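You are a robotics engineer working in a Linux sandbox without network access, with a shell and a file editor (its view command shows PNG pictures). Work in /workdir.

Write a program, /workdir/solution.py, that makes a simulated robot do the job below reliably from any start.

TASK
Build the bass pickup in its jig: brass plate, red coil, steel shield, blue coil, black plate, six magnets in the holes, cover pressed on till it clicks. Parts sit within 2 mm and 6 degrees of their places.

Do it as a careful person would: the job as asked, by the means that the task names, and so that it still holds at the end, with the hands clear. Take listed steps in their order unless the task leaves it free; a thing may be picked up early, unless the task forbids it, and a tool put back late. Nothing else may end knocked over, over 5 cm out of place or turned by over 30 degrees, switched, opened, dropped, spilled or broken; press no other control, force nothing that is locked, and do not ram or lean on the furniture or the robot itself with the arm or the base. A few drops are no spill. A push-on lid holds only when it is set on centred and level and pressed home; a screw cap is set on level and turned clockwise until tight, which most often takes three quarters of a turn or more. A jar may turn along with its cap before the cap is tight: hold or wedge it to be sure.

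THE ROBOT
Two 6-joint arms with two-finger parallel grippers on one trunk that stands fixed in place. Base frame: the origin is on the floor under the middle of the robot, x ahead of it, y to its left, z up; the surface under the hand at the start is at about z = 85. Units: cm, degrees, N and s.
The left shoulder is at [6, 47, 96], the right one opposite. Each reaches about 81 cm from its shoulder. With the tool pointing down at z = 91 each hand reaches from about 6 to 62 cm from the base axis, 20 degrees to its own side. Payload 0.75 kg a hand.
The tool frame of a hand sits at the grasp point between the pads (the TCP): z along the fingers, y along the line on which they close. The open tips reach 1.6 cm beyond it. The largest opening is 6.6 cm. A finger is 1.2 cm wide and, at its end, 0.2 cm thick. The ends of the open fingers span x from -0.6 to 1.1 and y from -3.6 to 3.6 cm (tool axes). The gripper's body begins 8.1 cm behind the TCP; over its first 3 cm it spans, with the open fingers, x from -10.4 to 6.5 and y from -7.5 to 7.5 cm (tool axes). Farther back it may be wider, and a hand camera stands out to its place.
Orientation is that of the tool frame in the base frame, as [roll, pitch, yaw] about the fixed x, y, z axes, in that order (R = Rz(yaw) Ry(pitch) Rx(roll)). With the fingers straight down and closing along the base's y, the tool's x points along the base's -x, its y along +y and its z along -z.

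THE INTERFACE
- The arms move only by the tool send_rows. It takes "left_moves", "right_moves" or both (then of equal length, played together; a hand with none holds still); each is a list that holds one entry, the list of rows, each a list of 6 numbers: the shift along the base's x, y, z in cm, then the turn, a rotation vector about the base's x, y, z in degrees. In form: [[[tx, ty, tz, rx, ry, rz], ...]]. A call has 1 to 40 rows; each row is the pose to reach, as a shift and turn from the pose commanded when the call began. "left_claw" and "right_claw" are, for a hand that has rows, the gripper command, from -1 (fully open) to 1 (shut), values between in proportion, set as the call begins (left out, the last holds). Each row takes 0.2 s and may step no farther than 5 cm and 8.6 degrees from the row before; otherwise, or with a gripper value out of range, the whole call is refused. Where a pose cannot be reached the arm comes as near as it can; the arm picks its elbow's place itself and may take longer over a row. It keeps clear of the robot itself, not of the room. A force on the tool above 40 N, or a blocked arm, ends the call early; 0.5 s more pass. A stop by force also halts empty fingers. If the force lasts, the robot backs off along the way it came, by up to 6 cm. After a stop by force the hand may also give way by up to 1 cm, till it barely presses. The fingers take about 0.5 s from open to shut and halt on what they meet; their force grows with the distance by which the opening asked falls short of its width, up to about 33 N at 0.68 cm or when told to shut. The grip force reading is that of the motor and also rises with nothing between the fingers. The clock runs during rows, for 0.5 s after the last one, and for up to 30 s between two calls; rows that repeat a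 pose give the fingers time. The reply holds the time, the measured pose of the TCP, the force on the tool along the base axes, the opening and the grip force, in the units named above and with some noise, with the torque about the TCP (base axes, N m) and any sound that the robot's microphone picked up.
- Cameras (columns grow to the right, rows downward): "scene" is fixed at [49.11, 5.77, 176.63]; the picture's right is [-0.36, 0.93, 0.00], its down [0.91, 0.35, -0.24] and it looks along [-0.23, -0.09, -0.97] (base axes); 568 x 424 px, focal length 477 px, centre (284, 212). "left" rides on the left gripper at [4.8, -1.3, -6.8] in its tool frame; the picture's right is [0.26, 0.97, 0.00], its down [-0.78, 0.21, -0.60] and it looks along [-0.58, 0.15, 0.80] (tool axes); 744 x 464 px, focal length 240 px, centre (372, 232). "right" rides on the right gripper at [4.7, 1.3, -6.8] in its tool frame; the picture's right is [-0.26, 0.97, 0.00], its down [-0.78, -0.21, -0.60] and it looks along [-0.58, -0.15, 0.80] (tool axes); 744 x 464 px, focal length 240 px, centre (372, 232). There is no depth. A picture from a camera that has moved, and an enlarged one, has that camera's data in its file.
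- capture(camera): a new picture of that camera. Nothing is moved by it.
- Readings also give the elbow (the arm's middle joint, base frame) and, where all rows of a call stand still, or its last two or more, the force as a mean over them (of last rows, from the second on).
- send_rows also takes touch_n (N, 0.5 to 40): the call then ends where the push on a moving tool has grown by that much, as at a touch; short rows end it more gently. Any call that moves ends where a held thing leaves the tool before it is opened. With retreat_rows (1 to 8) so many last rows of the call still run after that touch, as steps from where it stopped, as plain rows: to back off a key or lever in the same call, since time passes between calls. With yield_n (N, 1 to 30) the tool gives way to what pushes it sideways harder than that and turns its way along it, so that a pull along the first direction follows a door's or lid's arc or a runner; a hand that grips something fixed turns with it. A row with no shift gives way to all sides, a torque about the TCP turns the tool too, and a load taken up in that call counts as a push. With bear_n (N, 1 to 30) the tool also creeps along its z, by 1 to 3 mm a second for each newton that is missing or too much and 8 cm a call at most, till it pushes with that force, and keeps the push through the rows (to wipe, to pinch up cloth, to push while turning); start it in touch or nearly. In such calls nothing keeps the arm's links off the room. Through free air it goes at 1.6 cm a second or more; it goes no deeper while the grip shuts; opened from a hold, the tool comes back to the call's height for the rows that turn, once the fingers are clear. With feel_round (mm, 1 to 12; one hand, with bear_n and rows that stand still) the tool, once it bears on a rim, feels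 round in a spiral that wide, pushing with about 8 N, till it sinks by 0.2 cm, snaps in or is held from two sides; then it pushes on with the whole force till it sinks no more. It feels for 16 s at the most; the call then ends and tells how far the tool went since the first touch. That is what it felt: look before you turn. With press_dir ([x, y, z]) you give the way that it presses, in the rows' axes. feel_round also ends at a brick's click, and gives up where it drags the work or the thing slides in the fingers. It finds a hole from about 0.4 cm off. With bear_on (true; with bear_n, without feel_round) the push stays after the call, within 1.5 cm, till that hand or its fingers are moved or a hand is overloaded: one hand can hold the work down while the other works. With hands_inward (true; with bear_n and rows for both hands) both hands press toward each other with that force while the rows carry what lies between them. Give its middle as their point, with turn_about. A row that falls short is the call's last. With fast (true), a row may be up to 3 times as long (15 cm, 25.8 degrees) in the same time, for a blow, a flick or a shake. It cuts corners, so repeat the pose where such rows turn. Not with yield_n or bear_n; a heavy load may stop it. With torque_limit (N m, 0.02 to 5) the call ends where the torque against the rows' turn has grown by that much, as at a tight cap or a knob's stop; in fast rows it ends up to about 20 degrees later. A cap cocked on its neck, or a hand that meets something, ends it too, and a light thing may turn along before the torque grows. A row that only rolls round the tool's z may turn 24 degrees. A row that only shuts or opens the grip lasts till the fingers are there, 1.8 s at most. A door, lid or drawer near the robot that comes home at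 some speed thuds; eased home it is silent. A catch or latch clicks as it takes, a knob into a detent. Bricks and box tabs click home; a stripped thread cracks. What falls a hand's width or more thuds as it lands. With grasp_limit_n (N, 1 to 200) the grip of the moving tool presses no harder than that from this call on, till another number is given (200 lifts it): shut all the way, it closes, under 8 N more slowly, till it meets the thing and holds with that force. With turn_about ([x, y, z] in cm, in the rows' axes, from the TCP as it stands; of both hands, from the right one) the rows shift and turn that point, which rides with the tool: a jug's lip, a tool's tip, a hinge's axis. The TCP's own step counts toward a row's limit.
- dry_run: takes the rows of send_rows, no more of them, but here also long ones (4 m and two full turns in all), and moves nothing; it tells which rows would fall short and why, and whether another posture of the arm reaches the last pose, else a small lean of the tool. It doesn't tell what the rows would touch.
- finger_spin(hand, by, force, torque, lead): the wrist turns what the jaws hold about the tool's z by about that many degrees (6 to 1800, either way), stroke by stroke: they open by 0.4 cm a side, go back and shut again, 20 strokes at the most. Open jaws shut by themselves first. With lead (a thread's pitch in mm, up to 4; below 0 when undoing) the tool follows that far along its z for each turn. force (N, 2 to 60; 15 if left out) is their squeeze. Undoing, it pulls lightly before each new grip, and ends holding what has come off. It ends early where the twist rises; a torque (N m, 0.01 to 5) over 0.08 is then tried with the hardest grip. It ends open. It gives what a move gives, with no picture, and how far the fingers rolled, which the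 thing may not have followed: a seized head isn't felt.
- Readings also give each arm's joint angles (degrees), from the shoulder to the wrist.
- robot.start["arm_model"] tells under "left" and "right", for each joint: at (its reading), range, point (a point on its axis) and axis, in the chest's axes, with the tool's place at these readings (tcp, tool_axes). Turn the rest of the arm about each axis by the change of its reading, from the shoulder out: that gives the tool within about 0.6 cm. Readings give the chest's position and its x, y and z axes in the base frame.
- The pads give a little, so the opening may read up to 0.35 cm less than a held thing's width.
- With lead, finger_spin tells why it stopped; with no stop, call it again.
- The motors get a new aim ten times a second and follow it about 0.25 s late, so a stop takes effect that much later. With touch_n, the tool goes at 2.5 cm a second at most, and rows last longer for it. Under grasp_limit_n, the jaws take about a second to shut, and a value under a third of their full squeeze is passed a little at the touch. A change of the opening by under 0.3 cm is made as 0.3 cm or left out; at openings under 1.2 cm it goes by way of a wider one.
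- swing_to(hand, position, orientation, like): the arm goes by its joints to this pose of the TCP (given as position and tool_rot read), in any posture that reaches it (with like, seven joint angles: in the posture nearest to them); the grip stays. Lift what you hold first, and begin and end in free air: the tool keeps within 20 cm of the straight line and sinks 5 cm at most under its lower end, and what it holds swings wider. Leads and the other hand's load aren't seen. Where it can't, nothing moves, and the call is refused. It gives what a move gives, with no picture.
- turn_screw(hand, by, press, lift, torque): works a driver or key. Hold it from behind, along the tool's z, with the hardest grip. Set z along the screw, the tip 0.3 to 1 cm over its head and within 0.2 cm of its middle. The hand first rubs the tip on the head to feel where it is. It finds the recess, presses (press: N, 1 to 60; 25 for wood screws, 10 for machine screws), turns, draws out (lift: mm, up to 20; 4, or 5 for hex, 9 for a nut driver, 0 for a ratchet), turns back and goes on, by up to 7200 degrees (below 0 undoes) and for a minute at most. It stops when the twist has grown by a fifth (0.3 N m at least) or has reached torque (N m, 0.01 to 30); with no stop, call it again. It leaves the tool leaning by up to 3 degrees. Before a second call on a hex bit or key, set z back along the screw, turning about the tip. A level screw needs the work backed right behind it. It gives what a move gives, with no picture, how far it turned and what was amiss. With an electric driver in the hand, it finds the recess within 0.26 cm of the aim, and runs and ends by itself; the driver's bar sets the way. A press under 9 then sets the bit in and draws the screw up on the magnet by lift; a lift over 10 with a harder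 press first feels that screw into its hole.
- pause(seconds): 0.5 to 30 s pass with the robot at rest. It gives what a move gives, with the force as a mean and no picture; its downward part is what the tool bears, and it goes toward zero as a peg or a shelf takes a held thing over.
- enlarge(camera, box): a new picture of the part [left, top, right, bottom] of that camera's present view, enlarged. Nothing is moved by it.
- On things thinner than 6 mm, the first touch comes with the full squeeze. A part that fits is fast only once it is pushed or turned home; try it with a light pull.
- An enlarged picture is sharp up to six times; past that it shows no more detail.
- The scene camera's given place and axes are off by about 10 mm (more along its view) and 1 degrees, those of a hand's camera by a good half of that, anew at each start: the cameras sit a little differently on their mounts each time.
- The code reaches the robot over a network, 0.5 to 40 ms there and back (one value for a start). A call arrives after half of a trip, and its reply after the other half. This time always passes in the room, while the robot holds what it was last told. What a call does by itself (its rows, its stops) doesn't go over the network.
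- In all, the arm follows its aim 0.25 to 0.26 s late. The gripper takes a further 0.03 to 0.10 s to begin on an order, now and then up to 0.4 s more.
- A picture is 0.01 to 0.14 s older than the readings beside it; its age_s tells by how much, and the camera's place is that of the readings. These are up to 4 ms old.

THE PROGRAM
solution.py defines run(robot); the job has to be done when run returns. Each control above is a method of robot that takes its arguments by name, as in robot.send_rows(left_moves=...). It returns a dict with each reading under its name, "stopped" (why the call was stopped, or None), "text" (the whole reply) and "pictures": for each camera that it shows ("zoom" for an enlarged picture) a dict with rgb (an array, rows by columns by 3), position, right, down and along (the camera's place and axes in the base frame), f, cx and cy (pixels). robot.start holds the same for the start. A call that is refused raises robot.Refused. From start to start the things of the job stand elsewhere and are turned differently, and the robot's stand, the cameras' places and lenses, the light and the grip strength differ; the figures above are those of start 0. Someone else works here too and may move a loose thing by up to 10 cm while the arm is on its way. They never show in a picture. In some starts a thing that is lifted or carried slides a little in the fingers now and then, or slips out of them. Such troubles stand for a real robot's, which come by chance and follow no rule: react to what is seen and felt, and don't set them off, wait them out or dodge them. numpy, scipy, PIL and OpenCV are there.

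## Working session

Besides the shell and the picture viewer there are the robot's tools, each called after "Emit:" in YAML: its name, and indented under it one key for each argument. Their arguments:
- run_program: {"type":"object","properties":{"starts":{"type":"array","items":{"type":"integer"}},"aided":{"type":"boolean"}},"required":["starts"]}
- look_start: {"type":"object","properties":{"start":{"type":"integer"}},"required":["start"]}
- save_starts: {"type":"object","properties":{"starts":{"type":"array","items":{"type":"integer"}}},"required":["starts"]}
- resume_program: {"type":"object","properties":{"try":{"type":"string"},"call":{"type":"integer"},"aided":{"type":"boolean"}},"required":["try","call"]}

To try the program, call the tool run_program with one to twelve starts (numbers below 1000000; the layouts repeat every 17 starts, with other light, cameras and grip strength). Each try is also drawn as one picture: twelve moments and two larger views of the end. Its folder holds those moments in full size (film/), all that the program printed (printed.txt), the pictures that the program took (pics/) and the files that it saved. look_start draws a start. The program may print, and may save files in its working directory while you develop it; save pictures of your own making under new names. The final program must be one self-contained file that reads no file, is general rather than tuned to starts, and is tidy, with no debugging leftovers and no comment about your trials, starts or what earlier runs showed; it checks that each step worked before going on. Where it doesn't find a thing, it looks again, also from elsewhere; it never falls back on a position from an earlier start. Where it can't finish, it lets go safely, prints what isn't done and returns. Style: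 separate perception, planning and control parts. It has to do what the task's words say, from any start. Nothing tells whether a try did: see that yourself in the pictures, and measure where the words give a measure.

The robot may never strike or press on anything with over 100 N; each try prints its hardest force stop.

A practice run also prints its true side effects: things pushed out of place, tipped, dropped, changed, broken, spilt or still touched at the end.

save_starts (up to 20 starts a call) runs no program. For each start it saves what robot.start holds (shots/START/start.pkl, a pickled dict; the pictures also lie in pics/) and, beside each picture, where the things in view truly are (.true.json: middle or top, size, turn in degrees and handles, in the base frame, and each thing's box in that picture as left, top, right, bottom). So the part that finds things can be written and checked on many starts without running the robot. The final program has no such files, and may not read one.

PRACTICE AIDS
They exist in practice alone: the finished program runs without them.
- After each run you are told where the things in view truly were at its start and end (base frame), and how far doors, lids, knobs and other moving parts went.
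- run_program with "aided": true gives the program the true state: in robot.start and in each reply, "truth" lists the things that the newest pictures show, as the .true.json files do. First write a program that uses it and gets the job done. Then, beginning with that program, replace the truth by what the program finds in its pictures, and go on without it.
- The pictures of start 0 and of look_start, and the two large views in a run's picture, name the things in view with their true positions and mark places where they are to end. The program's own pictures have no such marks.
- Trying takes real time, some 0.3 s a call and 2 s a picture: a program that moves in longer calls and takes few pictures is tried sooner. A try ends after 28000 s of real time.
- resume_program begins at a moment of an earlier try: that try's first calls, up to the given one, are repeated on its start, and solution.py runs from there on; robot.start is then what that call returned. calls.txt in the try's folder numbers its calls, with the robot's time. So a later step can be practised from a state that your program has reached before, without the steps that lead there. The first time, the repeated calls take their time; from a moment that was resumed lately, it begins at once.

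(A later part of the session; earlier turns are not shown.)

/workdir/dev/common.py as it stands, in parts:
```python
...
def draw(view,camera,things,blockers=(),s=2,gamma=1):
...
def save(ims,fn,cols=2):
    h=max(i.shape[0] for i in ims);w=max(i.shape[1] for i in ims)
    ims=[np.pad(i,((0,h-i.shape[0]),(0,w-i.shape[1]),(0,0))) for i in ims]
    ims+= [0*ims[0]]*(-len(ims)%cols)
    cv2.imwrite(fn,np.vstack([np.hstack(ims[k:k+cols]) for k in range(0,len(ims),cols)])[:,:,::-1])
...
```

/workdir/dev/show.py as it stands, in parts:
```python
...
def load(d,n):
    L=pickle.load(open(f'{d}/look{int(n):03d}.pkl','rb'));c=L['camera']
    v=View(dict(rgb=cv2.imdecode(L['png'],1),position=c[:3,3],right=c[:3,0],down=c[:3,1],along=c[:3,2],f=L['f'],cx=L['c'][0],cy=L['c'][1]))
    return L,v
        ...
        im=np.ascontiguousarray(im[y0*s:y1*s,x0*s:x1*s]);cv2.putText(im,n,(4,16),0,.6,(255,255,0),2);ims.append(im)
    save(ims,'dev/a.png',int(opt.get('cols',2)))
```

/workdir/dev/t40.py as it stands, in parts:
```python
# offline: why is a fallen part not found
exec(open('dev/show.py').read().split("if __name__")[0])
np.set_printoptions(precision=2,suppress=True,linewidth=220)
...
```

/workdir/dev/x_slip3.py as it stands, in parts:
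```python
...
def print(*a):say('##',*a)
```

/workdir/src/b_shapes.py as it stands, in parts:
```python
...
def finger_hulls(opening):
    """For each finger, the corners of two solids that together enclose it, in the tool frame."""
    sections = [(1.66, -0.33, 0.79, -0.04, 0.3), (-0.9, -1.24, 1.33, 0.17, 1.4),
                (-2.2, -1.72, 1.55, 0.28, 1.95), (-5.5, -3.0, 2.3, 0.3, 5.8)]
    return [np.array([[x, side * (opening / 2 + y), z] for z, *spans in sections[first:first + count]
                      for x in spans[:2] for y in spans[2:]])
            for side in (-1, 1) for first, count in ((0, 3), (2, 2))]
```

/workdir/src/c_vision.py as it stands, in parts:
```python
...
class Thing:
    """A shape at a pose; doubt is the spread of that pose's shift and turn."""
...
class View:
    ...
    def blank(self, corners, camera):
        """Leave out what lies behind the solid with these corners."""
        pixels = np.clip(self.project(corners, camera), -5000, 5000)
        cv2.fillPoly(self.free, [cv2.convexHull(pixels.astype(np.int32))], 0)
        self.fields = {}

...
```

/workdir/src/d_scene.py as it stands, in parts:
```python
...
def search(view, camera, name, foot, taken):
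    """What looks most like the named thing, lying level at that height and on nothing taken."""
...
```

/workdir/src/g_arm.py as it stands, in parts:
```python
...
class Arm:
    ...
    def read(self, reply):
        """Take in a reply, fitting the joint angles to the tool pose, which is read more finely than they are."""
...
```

Emit:
run_program:
  starts: [172,178,128,129,130,131,132,135]
  aided: true

```text
start 172: the program ran to its end; ended at 701 s after 322 calls; force stops 0; side effects: none; picture: runs/037_start172/film.png
truly, at the start (base frame, cm): brass plate middle [41.7, 6.0, 87.7], turned 0.0 degrees; red coil middle [41.7, -6.8, 86.8], turned 0.0 degrees; steel shield middle [41.8, -13.0, 86.4], turned 0.0 degrees; blue coil middle [41.6, 12.4, 86.8], turned 0.0 degrees; black plate middle [41.7, -0.6, 86.4], turned 0.0 degrees; pole magnet middle [26.6, -9.2, 86.9], turned -93.0 degrees; pole magnet middle [26.4, -13.2, 86.9], turned -93.0 degrees; pole magnet middle [26.2, -17.2, 86.9], turned -93.0 degrees; pole magnet middle [30.4, -9.4, 86.9], turned -93.0 degrees; pole magnet middle [30.2, -13.4, 86.9], turned -93.0 degrees; pole magnet middle [30.0, -17.4, 86.9], turned -93.0 degrees; pickup cover middle [41.6, 19.0, 87.6], turned 0.0 degrees; magnet rack middle [28.3, -13.3, 85.7], turned -93.0 degrees; pickup parts rack middle [41.7, 2.8, 85.6], turned -90.0 degrees; felt buffing block middle [58.0, -13.0, 86.5], turned -78.0 degrees; sanding block middle [58.0, -1.0, 86.5], turned -10.0 degrees
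truly, at the end (base frame, cm): brass plate middle [29.6, 4.0, 87.8], turned -90.0 degrees; red coil middle [29.6, 4.0, 87.4], turned 90.0 degrees; steel shield middle [34.1, 13.0, 85.5], turned 100.0 degrees; blue coil middle [41.2, 12.7, 86.8], turned 1.0 degrees; black plate middle [41.6, -0.2, 86.4], turned 1.0 degrees; pole magnet middle [26.2, -17.2, 86.9], turned -93.0 degrees; pole magnet middle [30.4, -9.4, 86.9], turned -93.0 degrees; pole magnet middle [30.2, -13.4, 86.9], turned -93.0 degrees; pole magnet middle [30.0, -17.4, 86.9], turned -93.0 degrees; pickup cover middle [41.5, 19.3, 87.6], turned 0.0 degrees; magnet rack middle [28.3, -13.3, 85.7], turned -93.0 degrees; wax tin lid middle [60.0, -23.0, 87.9], turned -90.0 degrees; wax tin middle [60.0, -23.0, 86.4], turned -90.0 degrees
truly, parts that move: sixth string tuning key turns from 0 (shut) to 360 (open) degrees: 0 at the start, 0 to 0 on the way, 0 at the end
 bra:D0.5 bra:o+ red:D0.3 red:o+ ste:D0.9FAIL blu:D0.6 blu:+

start 178: the program ran to its end; ended at 1134 s after 372 calls; force stops 0; side effects: none; picture: runs/037_start178/film.png
truly, at the start (base frame, cm): brass plate middle [47.4, 6.8, 87.7], turned 0.0 degrees; red coil middle [47.3, -6.0, 86.8], turned 0.0 degrees; steel shield middle [47.3, -12.2, 86.4], turned 0.0 degrees; blue coil middle [47.4, 13.2, 86.8], turned 0.0 degrees; black plate middle [47.3, 0.2, 86.4], turned 0.0 degrees; pole magnet middle [32.5, -3.9, 86.9], turned -94.0 degrees; pole magnet middle [32.2, -7.9, 86.9], turned -94.0 degrees; pole magnet middle [31.9, -11.9, 86.9], turned -94.0 degrees; pole magnet middle [36.3, -4.2, 86.9], turned -94.0 degrees; pole magnet middle [36.0, -8.2, 86.9], turned -94.0 degrees; pole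 magnet middle [35.7, -12.2, 86.9], turned -94.0 degrees; pickup cover middle [47.5, 19.8, 87.6], turned 0.0 degrees; magnet rack middle [34.1, -8.1, 85.7], turned -94.0 degrees; pickup parts rack middle [47.4, 3.6, 85.6], turned -90.0 degrees; felt buffing block middle [63.0, -8.0, 86.5], turned -78.0 degrees; sanding block middle [63.0, 4.0, 86.5], turned -10.0 degrees
truly, at the end (base frame, cm): brass plate middle [38.9, 24.2, 86.4], turned -91.0 degrees; red coil middle [40.7, 5.0, 86.8], turned 74.0 degrees; steel shield middle [43.1, -3.9, 86.4], turned -180.0 degrees; blue coil middle [48.8, 14.8, 86.8], turned -23.0 degrees; black plate middle [48.9, 0.0, 86.4], turned -2.0 degrees; pole magnet middle [32.5, -3.9, 86.9], turned -94.0 degrees; pole magnet middle [32.2, -7.9, 86.9], turned -94.0 degrees; pole magnet middle [31.9, -11.9, 86.9], turned -94.0 degrees; pole magnet middle [36.3, -4.2, 86.9], turned -94.0 degrees; pole magnet middle [36.0, -8.2, 86.9], turned -94.0 degrees; pole magnet middle [35.7, -12.2, 86.9], turned -94.0 degrees; pickup cover middle [48.2, 20.4, 87.6], turned -8.0 degrees; magnet rack middle [34.1, -8.1, 85.7], turned -94.0 degrees
 bra:D0.8FAIL red:D0.9FAIL ste:D0.9 ste:FAIL

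start 128: the program ran to its end; ended at 696 s after 351 calls; force stops 0; side effects: none; picture: runs/037_start128/film.png
truly, at the start (base frame, cm): brass plate middle [47.8, 8.0, 87.7], turned -1.0 degrees; red coil middle [47.6, -4.8, 86.8], turned -1.0 degrees; steel shield middle [47.5, -11.0, 86.4], turned -1.0 degrees; blue coil middle [47.9, 14.4, 86.8], turned -1.0 degrees; black plate middle [47.7, 1.4, 86.4], turned -1.0 degrees; pole magnet middle [32.2, -6.1, 86.9], turned -91.0 degrees; pole magnet middle [32.1, -10.1, 86.9], turned -91.0 degrees; pole magnet middle [32.0, -14.1, 86.9], turned -91.0 degrees; pole magnet middle [36.0, -6.2, 86.9], turned -91.0 degrees; pole magnet middle [35.9, -10.2, 86.9], turned -91.0 degrees; pole magnet middle [35.8, -14.2, 86.9], turned -91.0 degrees; pickup cover middle [48.0, 21.0, 87.6], turned -1.0 degrees; magnet rack middle [34.0, -10.2, 85.7], turned -91.0 degrees; pickup parts rack middle [47.7, 4.8, 85.6], turned -91.0 degrees; sanding block middle [63.0, 4.0, 86.5], turned -10.0 degrees; felt buffing block middle [63.0, -8.0, 86.5], turned -78.0 degrees
truly, at the end (base frame, cm): brass plate middle [34.6, 9.0, 87.8], turned -90.0 degrees; red coil middle [34.6, 9.0, 87.4], turned 90.0 degrees; steel shield middle [34.7, 9.0, 88.0], turned 90.0 degrees; blue coil middle [39.7, 18.1, 85.5], turned -90.0 degrees; black plate middle [47.7, 1.4, 86.4], turned -1.0 degrees; pole magnet middle [32.2, -6.1, 86.9], turned -91.0 degrees; pole magnet middle [32.1, -10.1, 86.9], turned -91.0 degrees; pole magnet middle [32.0, -14.1, 86.9], turned -91.0 degrees; pole magnet middle [36.0, -6.2, 86.9], turned -91.0 degrees; pole magnet middle [35.9, -10.2, 86.9], turned -91.0 degrees;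 pole magnet middle [35.8, -14.2, 86.9], turned -91.0 degrees; pickup cover middle [48.0, 21.0, 87.6], turned -1.0 degrees; magnet rack middle [34.0, -10.2, 85.7], turned -91.0 degrees
 bra:D0.6 bra:o+ red:D0.4 red:o+ ste:D0.5 ste:xx!!!!+ blu:D1.0FAIL

start 129: the program ran to its end; ended at 724 s after 319 calls; force stops 0; side effects: none; picture: runs/037_start129/film.png
truly, at the start (base frame, cm): brass plate middle [53.0, -1.3, 87.7], turned -3.0 degrees; red coil middle [52.4, -14.1, 86.8], turned -3.0 degrees; steel shield middle [52.1, -20.3, 86.4], turned -3.0 degrees; blue coil middle [53.3, 5.1, 86.8], turned -3.0 degrees; black plate middle [52.7, -7.9, 86.4], turned -3.0 degrees; pole magnet middle [37.2, -16.0, 86.9], turned -96.0 degrees; pole magnet middle [36.8, -20.0, 86.9], turned -96.0 degrees; pole magnet middle [36.3, -24.0, 86.9], turned -96.0 degrees; pole magnet middle [41.0, -16.5, 86.9], turned -96.0 degrees; pole magnet middle [40.5, -20.4, 86.9], turned -96.0 degrees; pole magnet middle [40.1, -24.4, 86.9], turned -96.0 degrees; pickup cover middle [53.6, 11.7, 87.6], turned -3.0 degrees; magnet rack middle [38.7, -20.2, 85.7], turned -96.0 degrees; pickup parts rack middle [52.8, -4.5, 85.6], turned -93.0 degrees; felt buffing block middle [68.0, -18.0, 86.5], turned -78.0 degrees; sanding block middle [68.0, -6.0, 86.5], turned -10.0 degrees
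truly, at the end (base frame, cm): brass plate middle [39.6, -1.0, 87.8], turned 90.0 degrees; red coil middle [39.6, -1.0, 87.4], turned 90.0 degrees; steel shield middle [39.6, -1.0, 88.0], turned 90.0 degrees; blue coil middle [47.4, 2.8, 86.5], turned -67.0 degrees; black plate middle [53.1, -7.7, 86.4], turned -1.0 degrees; pole magnet middle [37.1, -16.2, 86.9], turned -96.0 degrees; pole magnet middle [36.7, -20.1, 86.9], turned -96.0 degrees; pole magnet middle [36.2, -24.1, 86.9], turned -96.0 degrees; pole magnet middle [40.9, -16.6, 86.9], turned -96.0 degrees; pole magnet middle [40.5, -20.5, 86.9], turned -96.0 degrees; pole magnet middle [40.0, -24.5, 86.9], turned -96.0 degrees; pickup cover middle [53.6, 11.8, 87.6], turned -3.0 degrees; magnet rack middle [38.6, -20.3, 85.7], turned -96.0 degrees
 bra:D1.0 bra:o+ red:D0.9 red:o+ ste:D0.6 ste:o+ blu:D0.6FAIL

start 130: the program ran to its end; ended at 888 s after 411 calls; force stops 0; side effects: none; picture: runs/037_start130/film.png
truly, at the start (base frame, cm): brass plate middle [42.2, 9.7, 87.7], turned 2.0 degrees; red coil middle [42.6, -3.1, 86.8], turned 2.0 degrees; steel shield middle [42.8, -9.3, 86.4], turned 2.0 degrees; blue coil middle [42.0, 16.1, 86.8], turned 2.0 degrees; black plate middle [42.4, 3.1, 86.4], turned 2.0 degrees; pole magnet middle [26.6, -4.5, 86.9], turned -87.0 degrees; pole magnet middle [26.8, -8.5, 86.9], turned -87.0 degrees; pole magnet middle [27.1, -12.5, 86.9], turned -87.0 degrees; pole magnet middle [30.4, -4.3, 86.9], turned -87.0 degrees; pole magnet middle [30.6, -8.3, 86.9], turned -87.0 degrees; pole magnet middle [30.8, -12.3, 86.9], turned -87.0 degrees; pickup cover middle [41.8, 22.7, 87.6], turned 2.0 degrees; magnet rack middle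 [28.7, -8.4, 85.7], turned -87.0 degrees; pickup parts rack middle [42.3, 6.5, 85.6], turned -88.0 degrees; felt buffing block middle [58.0, -8.0, 86.5], turned -78.0 degrees; wax tin lid middle [60.0, -18.0, 87.9], turned -90.0 degrees
truly, at the end (base frame, cm): brass plate middle [29.6, 9.0, 87.8], turned -90.0 degrees; red coil middle [33.3, 16.7, 86.4], turned 93.0 degrees; steel shield middle [42.8, -9.2, 86.4], turned 1.0 degrees; blue coil middle [42.1, 16.2, 86.8], turned 1.0 degrees; black plate middle [42.4, 3.2, 86.4], turned 2.0 degrees; pole magnet middle [26.8, -8.5, 86.9], turned -87.0 degrees; pole magnet middle [27.1, -12.5, 86.9], turned -87.0 degrees; pole magnet middle [30.4, -4.3, 86.9], turned -87.0 degrees; pole magnet middle [30.6, -8.3, 86.9], turned -87.0 degrees; pole magnet middle [30.8, -12.3, 86.9], turned -87.0 degrees; pickup cover middle [41.8, 22.8, 87.6], turned 2.0 degrees; magnet rack middle [28.7, -8.4, 85.7], turned -87.0 degrees
truly, parts that move: sixth string tuning key turns from 0 (shut) to 360 (open) degrees: 0 at the start, 0 to 0 on the way, 0 at the end
 bra:D0.4 bra:wo+ red:D0.9FAIL ste:D0.4 ste:+ blu:D0.7 blu:+

start 131: the program ran to its end; ended at 971 s after 355 calls; force stops 0; side effects: none; picture: runs/037_start131/film.png
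truly, at the start (base frame, cm): brass plate middle [42.1, 8.4, 87.7], turned -1.0 degrees; red coil middle [41.9, -4.4, 86.8], turned -1.0 degrees; steel shield middle [41.8, -10.6, 86.4], turned -1.0 degrees; blue coil middle [42.1, 14.8, 86.8], turned -1.0 degrees; black plate middle [42.0, 1.8, 86.4], turned -1.0 degrees; pole magnet middle [25.3, -7.0, 86.9], turned -88.0 degrees; pole magnet middle [25.4, -11.0, 86.9], turned -88.0 degrees; pole magnet middle [25.6, -15.0, 86.9], turned -88.0 degrees; pole magnet middle [29.1, -6.9, 86.9], turned -88.0 degrees; pole magnet middle [29.2, -10.9, 86.9], turned -88.0 degrees; pole magnet middle [29.4, -14.9, 86.9], turned -88.0 degrees; pickup cover middle [42.2, 21.4, 87.6], turned -1.0 degrees; magnet rack middle [27.3, -10.9, 85.7], turned -88.0 degrees; pickup parts rack middle [42.0, 5.2, 85.6], turned -91.0 degrees; sanding block middle [58.0, 4.0, 86.5], turned -10.0 degrees; felt buffing block middle [58.0, -8.0, 86.5], turned -78.0 degrees
truly, at the end (base frame, cm): brass plate middle [29.6, 9.0, 87.8], turned -90.0 degrees; red coil middle [34.8, 2.9, 85.5], turned 86.0 degrees; steel shield middle [40.5, -5.1, 86.3], turned 179.0 degrees; blue coil middle [43.9, 14.7, 86.8], turned -3.0 degrees; black plate middle [43.8, 7.1, 86.4], turned 51.0 degrees; pole magnet middle [25.3, -7.0, 86.9], turned -88.0 degrees; pole magnet middle [25.4, -11.0, 86.9], turned -88.0 degrees; pole magnet middle [25.6, -15.0, 86.9], turned -88.0 degrees; pole magnet middle [29.1, -6.9, 86.9], turned -88.0 degrees; pole magnet middle [29.2, -10.9, 86.9], turned -88.0 degrees; pole magnet middle [29.4, -14.9, 86.9], turned -88.0 degrees; pickup cover middle [44.6, 21.3, 87.6], turned 0.0 degrees; pickup parts rack middle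 [43.3, 5.1, 85.6], turned -91.0 degrees; magnet rack middle [27.3, -10.9, 85.7], turned -88.0 degrees; felt buffing block middle [58.0, -8.0, 86.5], turned -78.0 degrees; sanding block middle [58.0, 4.0, 86.5], turned -10.0 degrees
 bra:D0.9 bra:o+ red:D0.6FAIL ste:D0.5 ste:FAIL

start 132: the program ran to its end; ended at 691 s after 368 calls; force stops 0; side effects: none; picture: runs/037_start132/film.png
truly, at the start (base frame, cm): brass plate middle [48.3, 1.6, 87.7], turned 0.0 degrees; red coil middle [48.2, -11.2, 86.8], turned 0.0 degrees; steel shield middle [48.2, -17.4, 86.4], turned 0.0 degrees; blue coil middle [48.3, 8.0, 86.8], turned 0.0 degrees; black plate middle [48.3, -5.0, 86.4], turned 0.0 degrees; pole magnet middle [33.1, -18.0, 86.9], turned -104.0 degrees; pole magnet middle [32.1, -21.9, 86.9], turned -104.0 degrees; pole magnet middle [31.1, -25.8, 86.9], turned -104.0 degrees; pole magnet middle [36.8, -19.0, 86.9], turned -104.0 degrees; pole magnet middle [35.8, -22.8, 86.9], turned -104.0 degrees; pole magnet middle [34.8, -26.7, 86.9], turned -104.0 degrees; pickup cover middle [48.3, 14.6, 87.6], turned 0.0 degrees; magnet rack middle [33.9, -22.4, 85.7], turned -104.0 degrees; pickup parts rack middle [48.3, -1.6, 85.6], turned -90.0 degrees; sanding block middle [63.0, -6.0, 86.5], turned -10.0 degrees; felt buffing block middle [63.0, -18.0, 86.5], turned -78.0 degrees
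truly, at the end (base frame, cm): brass plate middle [34.6, -1.0, 87.8], turned -90.0 degrees; red coil middle [34.6, -1.1, 87.4], turned 90.0 degrees; steel shield middle [34.6, -1.1, 88.0], turned 90.0 degrees; blue coil middle [34.6, -1.1, 88.6], turned -90.0 degrees; black plate middle [47.6, -5.5, 86.4], turned 6.0 degrees; pole magnet middle [33.1, -18.0, 86.9], turned -104.0 degrees; pole magnet middle [32.1, -21.9, 86.9], turned -104.0 degrees; pole magnet middle [31.1, -25.8, 86.9], turned -104.0 degrees; pole magnet middle [36.8, -19.0, 86.9], turned -104.0 degrees; pole magnet middle [35.8, -22.8, 86.9], turned -104.0 degrees; pole magnet middle [34.8, -26.7, 86.9], turned -104.0 degrees; pickup cover middle [47.6, 14.7, 87.6], turned 1.0 degrees; magnet rack middle [33.9, -22.4, 85.7], turned -104.0 degrees
 bra:D0.7 bra:o+ red:D0.7 red:o+ ste:D0.9 ste:xxxo+ blu:D0.8 blu:o+

start 135: the program ran to its end; ended at 769 s after 386 calls; force stops 0; side effects: none; picture: runs/037_start135/film.png
truly, at the start (base frame, cm): brass plate middle [47.9, 2.8, 87.7], turned 2.0 degrees; red coil middle [48.3, -10.0, 86.8], turned 2.0 degrees; steel shield middle [48.5, -16.2, 86.4], turned 2.0 degrees; blue coil middle [47.7, 9.2, 86.8], turned 2.0 degrees; black plate middle [48.1, -3.8, 86.4], turned 2.0 degrees; pole magnet middle [32.5, -11.4, 86.9], turned -89.0 degrees; pole magnet middle [32.6, -15.4, 86.9], turned -89.0 degrees; pole magnet middle [32.7, -19.4, 86.9], turned -89.0 degrees; pole magnet middle [36.3, -11.3, 86.9], turned -89.0 degrees; pole magnet middle [36.4, -15.3, 86.9], turned -89.0 degrees; pole magnet middle [36.5, -19.3, 86.9], turned -89.0 degrees; pickup cover middle [47.5, 15.8, 87.6], turned 2.0 degrees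; magnet rack middle [34.5, -15.3, 85.7], turned -89.0 degrees; pickup parts rack middle [48.0, -0.4, 85.6], turned -88.0 degrees; wax tin lid middle [65.0, -23.0, 87.9], turned -90.0 degrees; felt buffing block middle [63.0, -13.0, 86.5], turned -78.0 degrees
truly, at the end (base frame, cm): brass plate middle [34.6, 4.0, 87.8], turned -90.0 degrees; red coil middle [34.6, 4.0, 87.4], turned 90.0 degrees; steel shield middle [34.6, 3.9, 88.0], turned 90.0 degrees; blue coil middle [34.6, 4.0, 88.6], turned -90.0 degrees; black plate middle [48.8, -4.0, 86.4], turned 0.0 degrees; pole magnet middle [32.5, -11.4, 86.9], turned -89.0 degrees; pole magnet middle [32.6, -15.4, 86.9], turned -89.0 degrees; pole magnet middle [32.7, -19.4, 86.9], turned -89.0 degrees; pole magnet middle [36.3, -11.3, 86.9], turned -89.0 degrees; pole magnet middle [36.4, -15.3, 86.9], turned -89.0 degrees; pole magnet middle [36.5, -19.3, 86.9], turned -89.0 degrees; pickup cover middle [49.9, 16.1, 87.6], turned -8.0 degrees; magnet rack middle [34.5, -15.3, 85.7], turned -89.0 degrees
 bra:D0.9 bra:wo+ red:D0.5 red:o+ ste:D0.9 ste:o+ blu:D1.0 blu:o+
```

```bash
cd /workdir; for s in 172 178 128 129 130 131; do echo "#### $s"; grep -h "DROP\|^##\|== hunt\|== drag\|grip room\|FAILED\|unproven" runs/037_start$s/trace.txt | sed 's/Trying again, as //; s/np.float64//g' | cut -c1-170 | awk '/DROP/{buf=""} {buf=buf "\n" $0} /FAILED/{print buf}' | uniq | head -48; done
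```

```text
#### 172

DROP steel shield 0.9067130765077738 [33.75 -0.01 92.65] [([34.4, -0.3, 85.5], [85.0, 86.0], 88.0, 14)]
## dropped steel shield.
  unproven [] views 4
== drag_clear steel shield c178 t=332
## the steel shield is not where it was.
== hunt   c212 t=440
  unproven [] views 11
  grip room 0.8 back 3.0 hind 0.00 lean 16 [34.22 12.74 85.59] [([34.8, 12.5, 85.5], 90.0, 19)]
## the fingers missed the steel shield.
== drag_clear steel shield c226 t=497
## the steel shield is not where it was.
  unproven [] views 4
  grip room 0.8 back 3.0 hind 0.00 lean 3 [33.45 12.75 85.82] [([34.1, 12.7, 85.4], 91.0, 14)]
## the fingers missed the steel shield.
== drag_clear steel shield c258 t=580
## the steel shield is not where it was.
FAILED steel shield
#### 178

DROP brass plate 0.8359475665695955 [40.19  8.6  93.16] [([39.7, 10.2, 86.8], [85.0, 88.6], -91.0, 12)]
## dropped brass plate.
  unproven [] views 4
== drag_clear brass plate c50 t=102
## the brass plate is not where it was.
== hunt   c83 t=214
  unproven [] views 11
== drag_clear brass plate c85 t=249
## the brass plate is not where it was.
== hunt   c117 t=345
  unproven [] views 11
== drag_clear brass plate c119 t=380
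## the brass plate is not where it was.
== hunt   c151 t=483
  unproven [] views 11
== drag_clear brass plate c153 t=518
## the brass plate is not where it was.
== hunt   c186 t=618
  unproven [] views 11
  grip room 0.8 back 2.0 hind 0.28 lean 13 [39.87 14.17 85.35] [([39.8, 16.3, 86.8], -91.0, 12)]
## the fingers do not get down beside the brass plate.
FAILED brass plate

DROP red coil 0.9322131396578344 [38.77  3.27 92.15] [([41.3, 4.7, 86.5], [85.0, 88.0], 73.0, 151)]
## dropped red coil.
  unproven [] views 4
  grip room 1.6 back 1.5 hind 0.00 lean 0 [40.59  2.58 86.3 ] [([41.3, 4.7, 86.5], 73.0, 151)]
## the red coil is not where it was.
  unproven [] views 4
  grip room 1.6 back 1.5 hind 0.00 lean 0 [40.59  2.58 86.3 ] [([41.3, 4.7, 86.5], 73.0, 151)]
## the red coil is not where it was.
  unproven [] views 4
  grip room 1.6 back 1.5 hind 0.00 lean 0 [40.58  2.59 86.3 ] [([41.3, 4.7, 86.5], 73.0, 151)]
## the red coil is not where it was.
  unproven [] views 4
  grip room 1.6 back 1.5 hind 0.00 lean 0 [40.57  2.58 86.3 ] [([41.3, 4.7, 86.5], 73.0, 151)]
## the red coil is not where it was.
  unproven [] views 4
  grip room 1.6 back 1.5 hind 0.00 lean 0 [40.57  2.59 86.3 ] [([41.3, 4.7, 86.5], 73.0, 151)]
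## the red coil is not where it was.
FAILED red coil

DROP steel shield 0.9441020685310182 [38.82  2.91 92.34] [([39.1, 5.0, 87.0], [86.0, 87.9], 70.0, 13)]
## dropped steel shield.
  unproven [] views 4
== drag_clear steel shield c321 t=987
## the steel shield is not where it was.
#### 128

DROP blue coil 1.0468129805628978 [38.24 13.03 92.96] [([39.5, 11.9, 85.5], [85.0, 86.0], -90.0, 0)]
## dropped blue coil.
  unproven [] views 4
== drag_clear blue coil c272 t=477
## the blue coil is not where it was.
  unproven [] views 4
  grip room 0.8 back -0.0 hind 0.27 lean 0 [39.56 19.34 85.  ] [([39.6, 18.0, 85.5], -90.0, 0)]
## the fingers do not get down beside the blue coil.
== drag_clear blue coil c306 t=586
## the blue coil is not where it was.
  unproven [] views 4
  grip room 0.8 back -0.0 hind 0.28 lean 0 [39.6  19.33 85.  ] [([39.6, 18.0, 85.5], -90.0, 0)]
## the fingers do not get down beside the blue coil.
== drag_clear blue coil c341 t=672
## the blue coil is not where it was.
FAILED blue coil
#### 129

DROP blue coil 0.6149888839991042 [47.84  2.89 92.94] [([47.4, 2.8, 86.5], [85.0, 88.1], -67.0, 16)]
## dropped blue coil.
  unproven [] views 3
  grip room 1.6 back 1.5 hind 0.00 lean 10 [47.92  3.32 85.52] [([47.4, 2.8, 86.5], -67.0, 16)]
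## the blue coil is not where it was.
  unproven [] views 2
  grip room 1.6 back 1.5 hind 0.00 lean 10 [47.96  3.35 85.48] [([47.4, 2.8, 86.5], -67.0, 16)]
## the blue coil is not where it was.
  unproven [] views 2
  grip room 1.6 back 1.5 hind 0.00 lean 11 [47.82  3.27 85.7 ] [([47.4, 2.8, 86.5], -67.0, 16)]
## the blue coil is not where it was.
  unproven [] views 6
  grip room 1.6 back 1.5 hind 0.00 lean 8 [47.57  3.18 85.86] [([47.4, 2.8, 86.5], -67.0, 16)]
## the blue coil is not where it was.
  unproven [] views 5
  grip room 1.6 back 1.5 hind 0.00 lean 8 [47.56  3.19 85.88] [([47.4, 2.8, 86.5], -67.0, 16)]
## the blue coil is not where it was.
FAILED blue coil
#### 130

DROP red coil 0.9117419610565032 [36.6   3.41 92.24] [([34.2, 5.4, 86.1], [85.0, 87.3], 90.0, 32)]
## dropped red coil.
== hunt   c167 t=406
  unproven [] views 11
  grip room 1.6 back 1.5 hind 0.00 lean 33 [36.    3.48 85.84] [([34.2, 5.4, 86.1], 90.0, 32)]
## the fingers do not get down beside the red coil.
  grip room 0.8 back 3.0 hind 0.10 lean 33 [36.01  3.48 85.76] [([34.2, 5.4, 86.1], 90.0, 32)]
## the fingers do not get down beside the red coil.
  grip room 0.8 back -0.0 hind 0.21 lean 33 [36.    3.47 85.77] [([34.2, 5.4, 86.1], 90.0, 32)]
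## the fingers do not get down beside the red coil.
== drag_clear red coil c218 t=507
## the red coil is not where it was.
== hunt   c250 t=596
  unproven ['red coil'] views 11
## the red coil is not to be found.
FAILED red coil
#### 131

DROP red coil 0.6411504836430766 [35.67  2.07 92.8 ] [([35.4, 3.0, 86.4], [85.0, 87.8], 67.0, 19)]
## dropped red coil.
  unproven [] views 4
  grip room 1.6 back 1.5 hind 0.00 lean 2 [33.65  2.26 86.38] [([35.4, 3.0, 86.4], 67.0, 19)]
## the fingers missed the red coil.
  grip room 0.8 back -0.0 hind 0.10 lean 7 [33.95  2.19 85.68] [([35.4, 3.0, 86.4], 67.0, 19)]
## the red coil is not where it was.
== hunt   c203 t=555
  unproven ['red coil'] views 11
## the red coil is not to be found.
== hunt   c229 t=653
  unproven ['red coil'] views 11
## the red coil is not to be found.
== hunt   c255 t=753
  unproven ['red coil'] views 11
## the red coil is not to be found.
FAILED red coil

DROP steel shield 0.5019239172740593 [36.98 -2.59 92.36] [([38.3, -1.9, 86.4], [85.8, 87.0], 45.0, 6)]
## dropped steel shield.
  unproven [] views 4
  grip room 1.6 back 1.5 hind 0.00 lean 0 [36.99 -2.65 86.3 ] [([38.3, -1.9, 86.4], 45.0, 6)]
## the fingers missed the steel shield.
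  grip room 0.8 back 3.0 hind 0.10 lean 5 [36.88 -2.61 86.43] [([38.3, -1.9, 86.4], 45.0, 6)]
## the steel shield is not where it was.
  unproven [] views 4
  grip room 1.6 back 1.5 hind 0.00 lean 0 [35.17 -0.59 86.3 ] [([36.7, 0.2, 86.0], 52.0, 11)]
## the fingers do not get down beside the steel shield.
  grip room 0.8 back 3.0 hind 0.10 lean 9 [35.36 -0.57 86.11] [([36.7, 0.2, 86.0], 52.0, 11)]
## the left hand cannot get there.
FAILED steel shield
```

```bash
cd /workdir && show(){ awk -v pat="$2" -v n=$3 '$0~pat{f=1} f&&k<n{print;k++}' runs/037_start$1/trace.txt | cut -c1-200; }; echo 172; show 172 "grip room 0.8 back 3.0 hind 0.00 lean 16" 16; echo 178; show 178 "== drag_clear brass" 9;  show 178 "lean 0 .40.59" 6; echo 129; show 129 "lean 10 .47.92" 6; echo 130; show 130 "lean 33 .36.    3.48" 12; echo 131; show 131 "lean 2 .33.65" 22; echo 128; show 128 "back -0.0 hind 0.27" 12
```

```text
172
  grip room 0.8 back 3.0 hind 0.00 lean 16 [34.22 12.74 85.59] [([34.8, 12.5, 85.5], 90.0, 19)]
== take steel shield left tilt 0 c214 t=475
  L52 c216 l ok=1 d=[ 0.04 -0.   -0.07 -0.15  0.09 -0.25] jig:236/89 ste:557/86 bra:201/53 moved [-0.01  0.   -0.03 -0.35 -0.63  0.09]
  settle 0.25 n=1 [ 0.02 -0.04  0.13 -0.23 -0.24  0.27] 
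  L53 c219 l ok=1 d=[ 0.02 -0.03  0.05  0.08  0.21  0.02] jig:186/91 ste:590/76 bra:103/29 moved [-0.    0.   -0.02 -0.1  -1.29 -0.02]
  settle 0.1 n=1 [ 0.03  0.06 -0.04 -0.32 -1.75  0.25] 
  sink 0.8 n=0 [ 0.01  0.06  0.01 -0.32 -1.75  0.25] 
  sink 0.2 n=2 [ 0.03  0.02 -0.03 -0.33 -1.7   0.29] 
  sink 0.15 n=0 [ 0.03  0.02 -0.03 -0.33 -1.7   0.29] 
  shut: opening 0.00 force 25.5
## Trying again, as the fingers missed the steel shield.
== drag_clear steel shield c226 t=497
== press     c226 t=497
  shut: opening 0.00 force 24.9
  L54 c228 l ok=1 d=[ 0.15  0.04  0.07  0.08  0.7  -0.5 ] jig:339/89
  settle 0.1 n=1 [ 0.09 -0.01  0.13 -0.27 -0.6   0.2 ] 
178
== drag_clear brass plate c50 t=102
== press     c51 t=119
  shut: opening 0.00 force 25.6
  L11 c53 l ok=1 d=[0.07 0.09 0.03 0.11 0.26 0.04] jig:439/93
  settle 0.1 n=1 [-0.    0.1  -0.05 -0.84 -1.98  0.15] 
  !! c55 4 None 
  !! c56 4 None 
## Trying again, as the brass plate is not where it was.
== survey c59 t=140
  grip room 1.6 back 1.5 hind 0.00 lean 0 [40.59  2.58 86.3 ] [([41.3, 4.7, 86.5], 73.0, 151)]
== take red coil left tilt 0 c230 t=739
  L67 c232 l ok=1 d=[ 0.04 -0.03  0.05  0.57 -0.03 -0.16] jig:597/87 red:1695/38 moved [0. 0. 0. 0. 0. 0.]
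  closer red coil 1695/38 [0. 0. 0. 0. 0. 0.]
## Trying again, as the red coil is not where it was.
== survey c232 t=744
129
  grip room 1.6 back 1.5 hind 0.00 lean 10 [47.92  3.32 85.52] [([47.4, 2.8, 86.5], -67.0, 16)]
== take blue coil left tilt 14 c248 t=463
  L50 c250 l ok=1 d=[ 0.    0.01 -0.06  0.08  0.11 -0.31] jig:538/41 blu:1497/67 bra:483/55 ste:365/31 moved [-0.4  -0.27  0.6  -2.   -2.12 -2.69]
  closer blue coil 1497/67 [0. 0. 0. 0. 0. 0.]
## Trying again, as the blue coil is not where it was.
== survey c250 t=467
130
  grip room 1.6 back 1.5 hind 0.00 lean 33 [36.    3.48 85.84] [([34.2, 5.4, 86.1], 90.0, 32)]
== take red coil left tilt 4 c169 t=440
  L45 c171 l ok=1 d=[-0.02  0.07  0.02  0.21 -0.12 -0.05] jig:335/78 red:1845/93 bra:515/56 moved [ 0.01 -0.   -0.05 -0.4   0.07 -0.07]
  settle 0.25 n=1 [-0.    0.01  0.1  -0.36 -0.96 -0.11] 
  L46 c174 l ok=1 d=[ 0.04  0.02 -0.01  0.09 -0.02  0.05] jig:188/74 ste:210/57 red:2037/88 moved [ 0.01 -0.   -0.02 -0.18  0.03 -0.04]
  settle 0.15 n=1 [-0.03 -0.04 -0.11 -0.94 -1.14 -0.32] 
  sink 0.8 n=2 [-0.13  0.01 -0.25 -0.6  -0.8  -0.52] B
  sink 0.2 n=3 [-0.21  0.02 -0.64 -0.21 -0.52 -0.47] B
## Trying again, as the fingers do not get down beside the red coil.
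  grip room 0.8 back 3.0 hind 0.10 lean 33 [36.01  3.48 85.76] [([34.2, 5.4, 86.1], 90.0, 32)]
== take red coil left tilt 0 c182 t=464
  L47 c184 l ok=1 d=[-0.    0.04 -0.    0.09 -0.   -0.07] jig:417/82 red:1687/92 bra:541/50 moved [ 0.   -0.    0.    0.04 -0.11  0.01]
131
  grip room 1.6 back 1.5 hind 0.00 lean 2 [33.65  2.26 86.38] [([35.4, 3.0, 86.4], 67.0, 19)]
== take red coil left tilt 0 c158 t=443
  L43 c160 l ok=0 d=[0. 0. 0. 0. 0. 0.] jig:575/82 bla:652/13 red:1560/39 bra:396/33 moved [0. 0. 0. 0. 0. 0.]
  closer red coil 1552/67 [ 0.17 -0.1  -0.59  2.04 -1.53  1.88]
  L44 c161 l ok=1 d=[ 0.15 -0.06 -0.06  0.39  0.52 -0.02] jig:585/83 bla:665/13 red:1547/69 bra:386/43 moved [ 0.1   0.07 -0.16 -0.27 -1.45  0.06]
  settle 0.25 n=1 [ 0.07 -0.06 -0.22 -0.6  -0.31  0.13] 
  L45 c164 l ok=1 d=[-0.    0.   -0.12  0.07  0.74  0.05] jig:493/92 red:1912/67 moved [ 0.02 -0.03  0.04  0.5  -1.7  -0.16]
  closer red coil 1912/67 [0. 0. 0. 0. 0. 0.]
  settle 0.15 n=2 [-0.01  0.02 -0.01  0.26 -2.46 -0.13] 
  sink 0.8 n=1 [ 0.05 -0.03  0.07  0.28 -2.43 -0.04] 
  sink 0.2 n=6 [-0.07  0.08 -0.03  0.71 -1.95  0.1 ] 
  sink 0.15 n=0 [-0.07  0.08 -0.03  0.71 -1.95  0.1 ] 
  shut: opening 0.93 force 32.3
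## Trying again, as the fingers missed the red coil.
  grip room 0.8 back -0.0 hind 0.10 lean 7 [33.95  2.19 85.68] [([35.4, 3.0, 86.4], 67.0, 19)]
== take red coil left tilt 0 c177 t=482
  L46 c179 l ok=1 d=[ 0.07  0.03  0.02  0.12 -0.01  0.04] jig:506/87 red:1610/17 bra:119/47 moved [0. 0. 0. 0. 0. 0.]
  closer red coil 1610/17 [0. 0. 0. 0. 0. 0.]
## Trying again, as the red coil is not where it was.
== survey c179 t=484
  L47 c183 l ok=1 d=[-0.11 -0.05  0.   -0.03 -0.16  0.14] jig:550/88
  L48 c185 l ok=1 d=[ 0.04  0.    0.01  0.01 -0.   -0.08] jig:612/89
128
  grip room 0.8 back -0.0 hind 0.27 lean 0 [39.56 19.34 85.  ] [([39.6, 18.0, 85.5], -90.0, 0)]
== take blue coil left tilt 0 c294 t=569
  L64 c296 l ok=1 d=[ 0.01  0.05 -0.02  0.16  0.03 -0.01] jig:509/87 blu:1982/81 bra:186/30 moved [-0.02 -0.02  0.    0.   -0.   -0.04]
  settle 0.25 n=2 [-0.09  0.04  0.08 -0.36 -0.34  0.71] 
  L65 c300 l ok=1 d=[ 0.02 -0.02 -0.02  0.03 -0.04 -0.  ] jig:187/84 blu:2202/81 mag:120/57 moved [-0.01 -0.02  0.    0.   -0.    0.  ]
  settle 0.1 n=2 [-0.1   0.11 -0.21  0.1   0.28  0.66] 
  sink 0.8 n=2 [-0.13  0.13 -0.48  0.86  1.09  0.72] B
## Trying again, as the fingers do not get down beside the blue coil.
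== drag_clear blue coil c306 t=586
== press     c306 t=586
  shut: opening 0.00 force 22.8
  L66 c308 l ok=1 d=[-0.    0.02  0.03  0.01  0.05 -0.03] jig:356/69
```

```bash
cd /workdir && cat > dev/multi.py <<'EOF'
# multi.py run:n run:n ... : overlay pictures from several runs
import sys;A=sys.argv[1:];sys.argv=sys.argv[:1]
exec(open('dev/show.py').read())
ims=[]
for a in A:
    d,n=a.split(':');L,v=load('runs/'+d,n);cam=L['tool']@L['mount']
    for h in finger_hulls(L['opening']):v.blank(h,L['mount'])
    W=[Thing(x,f) for x,f in L['post']]
    im=draw(v,cam,[W[i] for i in L['focus']],W,s=1)[:330,100:660].copy();cv2.putText(im,a,(4,16),0,.6,(255,255,0),2);ims.append(im)
save(ims,'dev/a.png',3)
EOF
python dev/multi.py 037_start172:53 037_start178:67 037_start129:50 037_start130:46 037_start131:45 037_start128:65
```

```text
(no output)
```

View /workdir/dev/a.png

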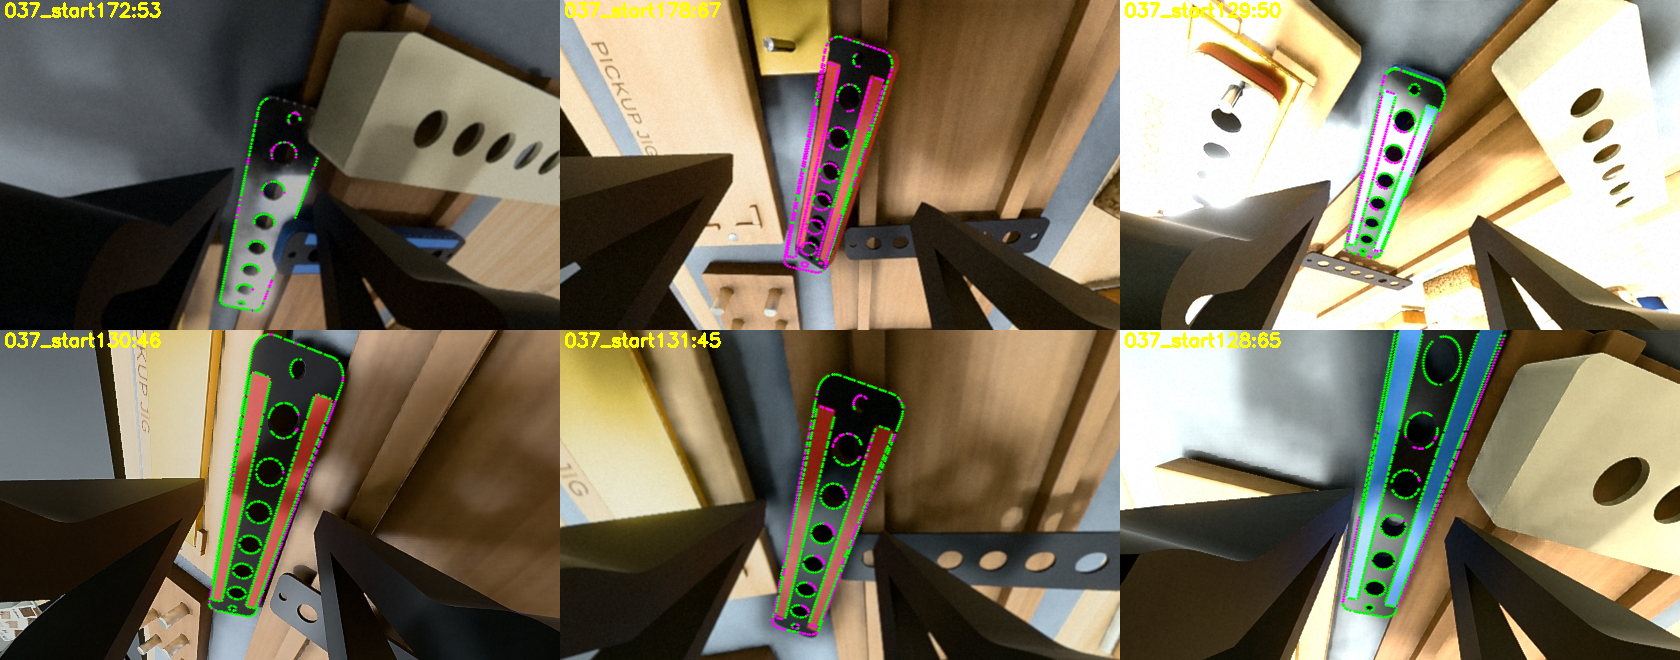

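```bash
cd /workdir && python - <<'EOF'
import re,glob
for d in sorted(glob.glob('runs/037_*')):
    tr=open(d+'/trace.txt').read()
    for part in tr.split('DROP ')[1:]:
        head=part.split('\n')[0];m=re.search(r'\[\((.*)\)\]',head)
        ev=re.findall(r'== (hunt|drag_clear)|grip room (\S+) back \S+ hind (\S+) lean (\d+)|(FAILED)|## Trying again, as (?:the )?(?!dropped)(.{0,22})',part)
        out=[]
        for a,r,h,l,f,t in ev:
            out.append(a[:4] or (r and f'g{r}/{h}/L{l}') or f or ('miss' if 'missed' in t else 'blk' if 'do not' in t else '!'))
        print(d[-3:],head[:5],m and m[1].split('], ',1)[1],' '.join(out[:-1] if out[-1].startswith('g1.6/0.00/L0') and len(out)>1 else out))
EOF
```

```text
128 brass [86.2, 89.3], -51.0, 1 g0.8/0.00/L0
128 red c [86.2, 87.6], 19.0, 3 g1.6/0.00/L0
128 steel [86.1, 86.9], 51.0, 3 g1.6/0.00/L2
128 blue  [85.0, 86.0], -90.0, 0 drag ! g0.8/0.27/L0 blk drag ! g0.8/0.28/L0 blk drag ! FAILED
129 brass [85.5, 89.3], 95.0, 12 g0.8/0.00/L12
129 red c [85.0, 86.8], 78.0, 10 g0.8/0.00/L2
129 steel [86.0, 87.0], 52.0, 3 g1.6/0.00/L0
129 blue  [85.0, 88.1], -67.0, 16 g1.6/0.00/L10 ! g1.6/0.00/L10 ! g1.6/0.00/L11 ! g1.6/0.00/L8 ! g1.6/0.00/L8 ! FAILED
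130 brass [85.5, 89.9], -36.0, 7 hunt g1.6/0.00/L7
130 red c [85.0, 87.3], 90.0, 32 hunt g1.6/0.00/L33 blk g0.8/0.10/L33 blk g0.8/0.21/L33 blk drag ! hunt ! FAILED
130 steel [85.5, 87.1], 35.0, 7 g1.6/0.00/L0 miss g0.8/0.10/L6 ! g1.6/0.00/L0
130 blue  [86.3, 87.3], -68.0, 0 g1.6/0.00/L0
131 brass [85.0, 88.8], -88.0, 13 hunt drag ! hunt g0.8/0.13/L14
131 red c [85.0, 87.8], 67.0, 19 g1.6/0.00/L2 miss g0.8/0.10/L7 ! hunt ! hunt ! hunt ! FAILED
131 steel [85.8, 87.0], 45.0, 6 g1.6/0.00/L0 miss g0.8/0.10/L5 ! g1.6/0.00/L0 blk g0.8/0.10/L9 ! ! FAILED
132 brass [85.0, 89.6], -72.0, 14 g1.6/0.00/L0
132 red c [85.0, 86.6], 81.0, 8 g0.8/0.26/L0 blk g0.8/0.10/L2
132 steel [85.0, 85.8], 81.0, 7 g0.8/0.11/L4
132 blue  [85.0, 86.0], -89.0, 0 drag !
135 brass [85.5, 89.3], -83.0, 17 hunt g0.8/0.00/L17
135 red c [86.5, 87.5], 46.0, 0 g1.6/0.00/L1
135 steel [85.0, 85.2], 90.0, 0 drag ! g0.8/0.10/L0 miss drag ! g1.6/0.00/L0 miss g0.8/0.11/L0
135 blue  [85.0, 86.9], -93.0, 17 g1.6/0.00/L7
172 brass [86.2, 89.7], -48.0, 8 g1.6/0.00/L0
172 red c [86.3, 87.6], 27.0, 2 g1.6/0.00/L0
172 steel [85.0, 86.0], 88.0, 14 drag ! hunt g0.8/0.00/L16 miss drag ! g0.8/0.00/L3 miss drag ! FAILED
172 blue  [86.3, 87.3], -52.0, 0 g1.6/0.00/L0
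178 brass [85.0, 88.6], -91.0, 12 drag ! hunt drag ! hunt drag ! hunt drag ! hunt g0.8/0.28/L13 blk FAILED
178 red c [85.0, 88.0], 73.0, 151 g1.6/0.00/L0 ! g1.6/0.00/L0 ! g1.6/0.00/L0 ! g1.6/0.00/L0 ! g1.6/0.00/L0 ! FAILED
178 steel [86.0, 87.9], 70.0, 13 drag ! g0.8/0.20/L9 ! ! ! ! FAILED
```

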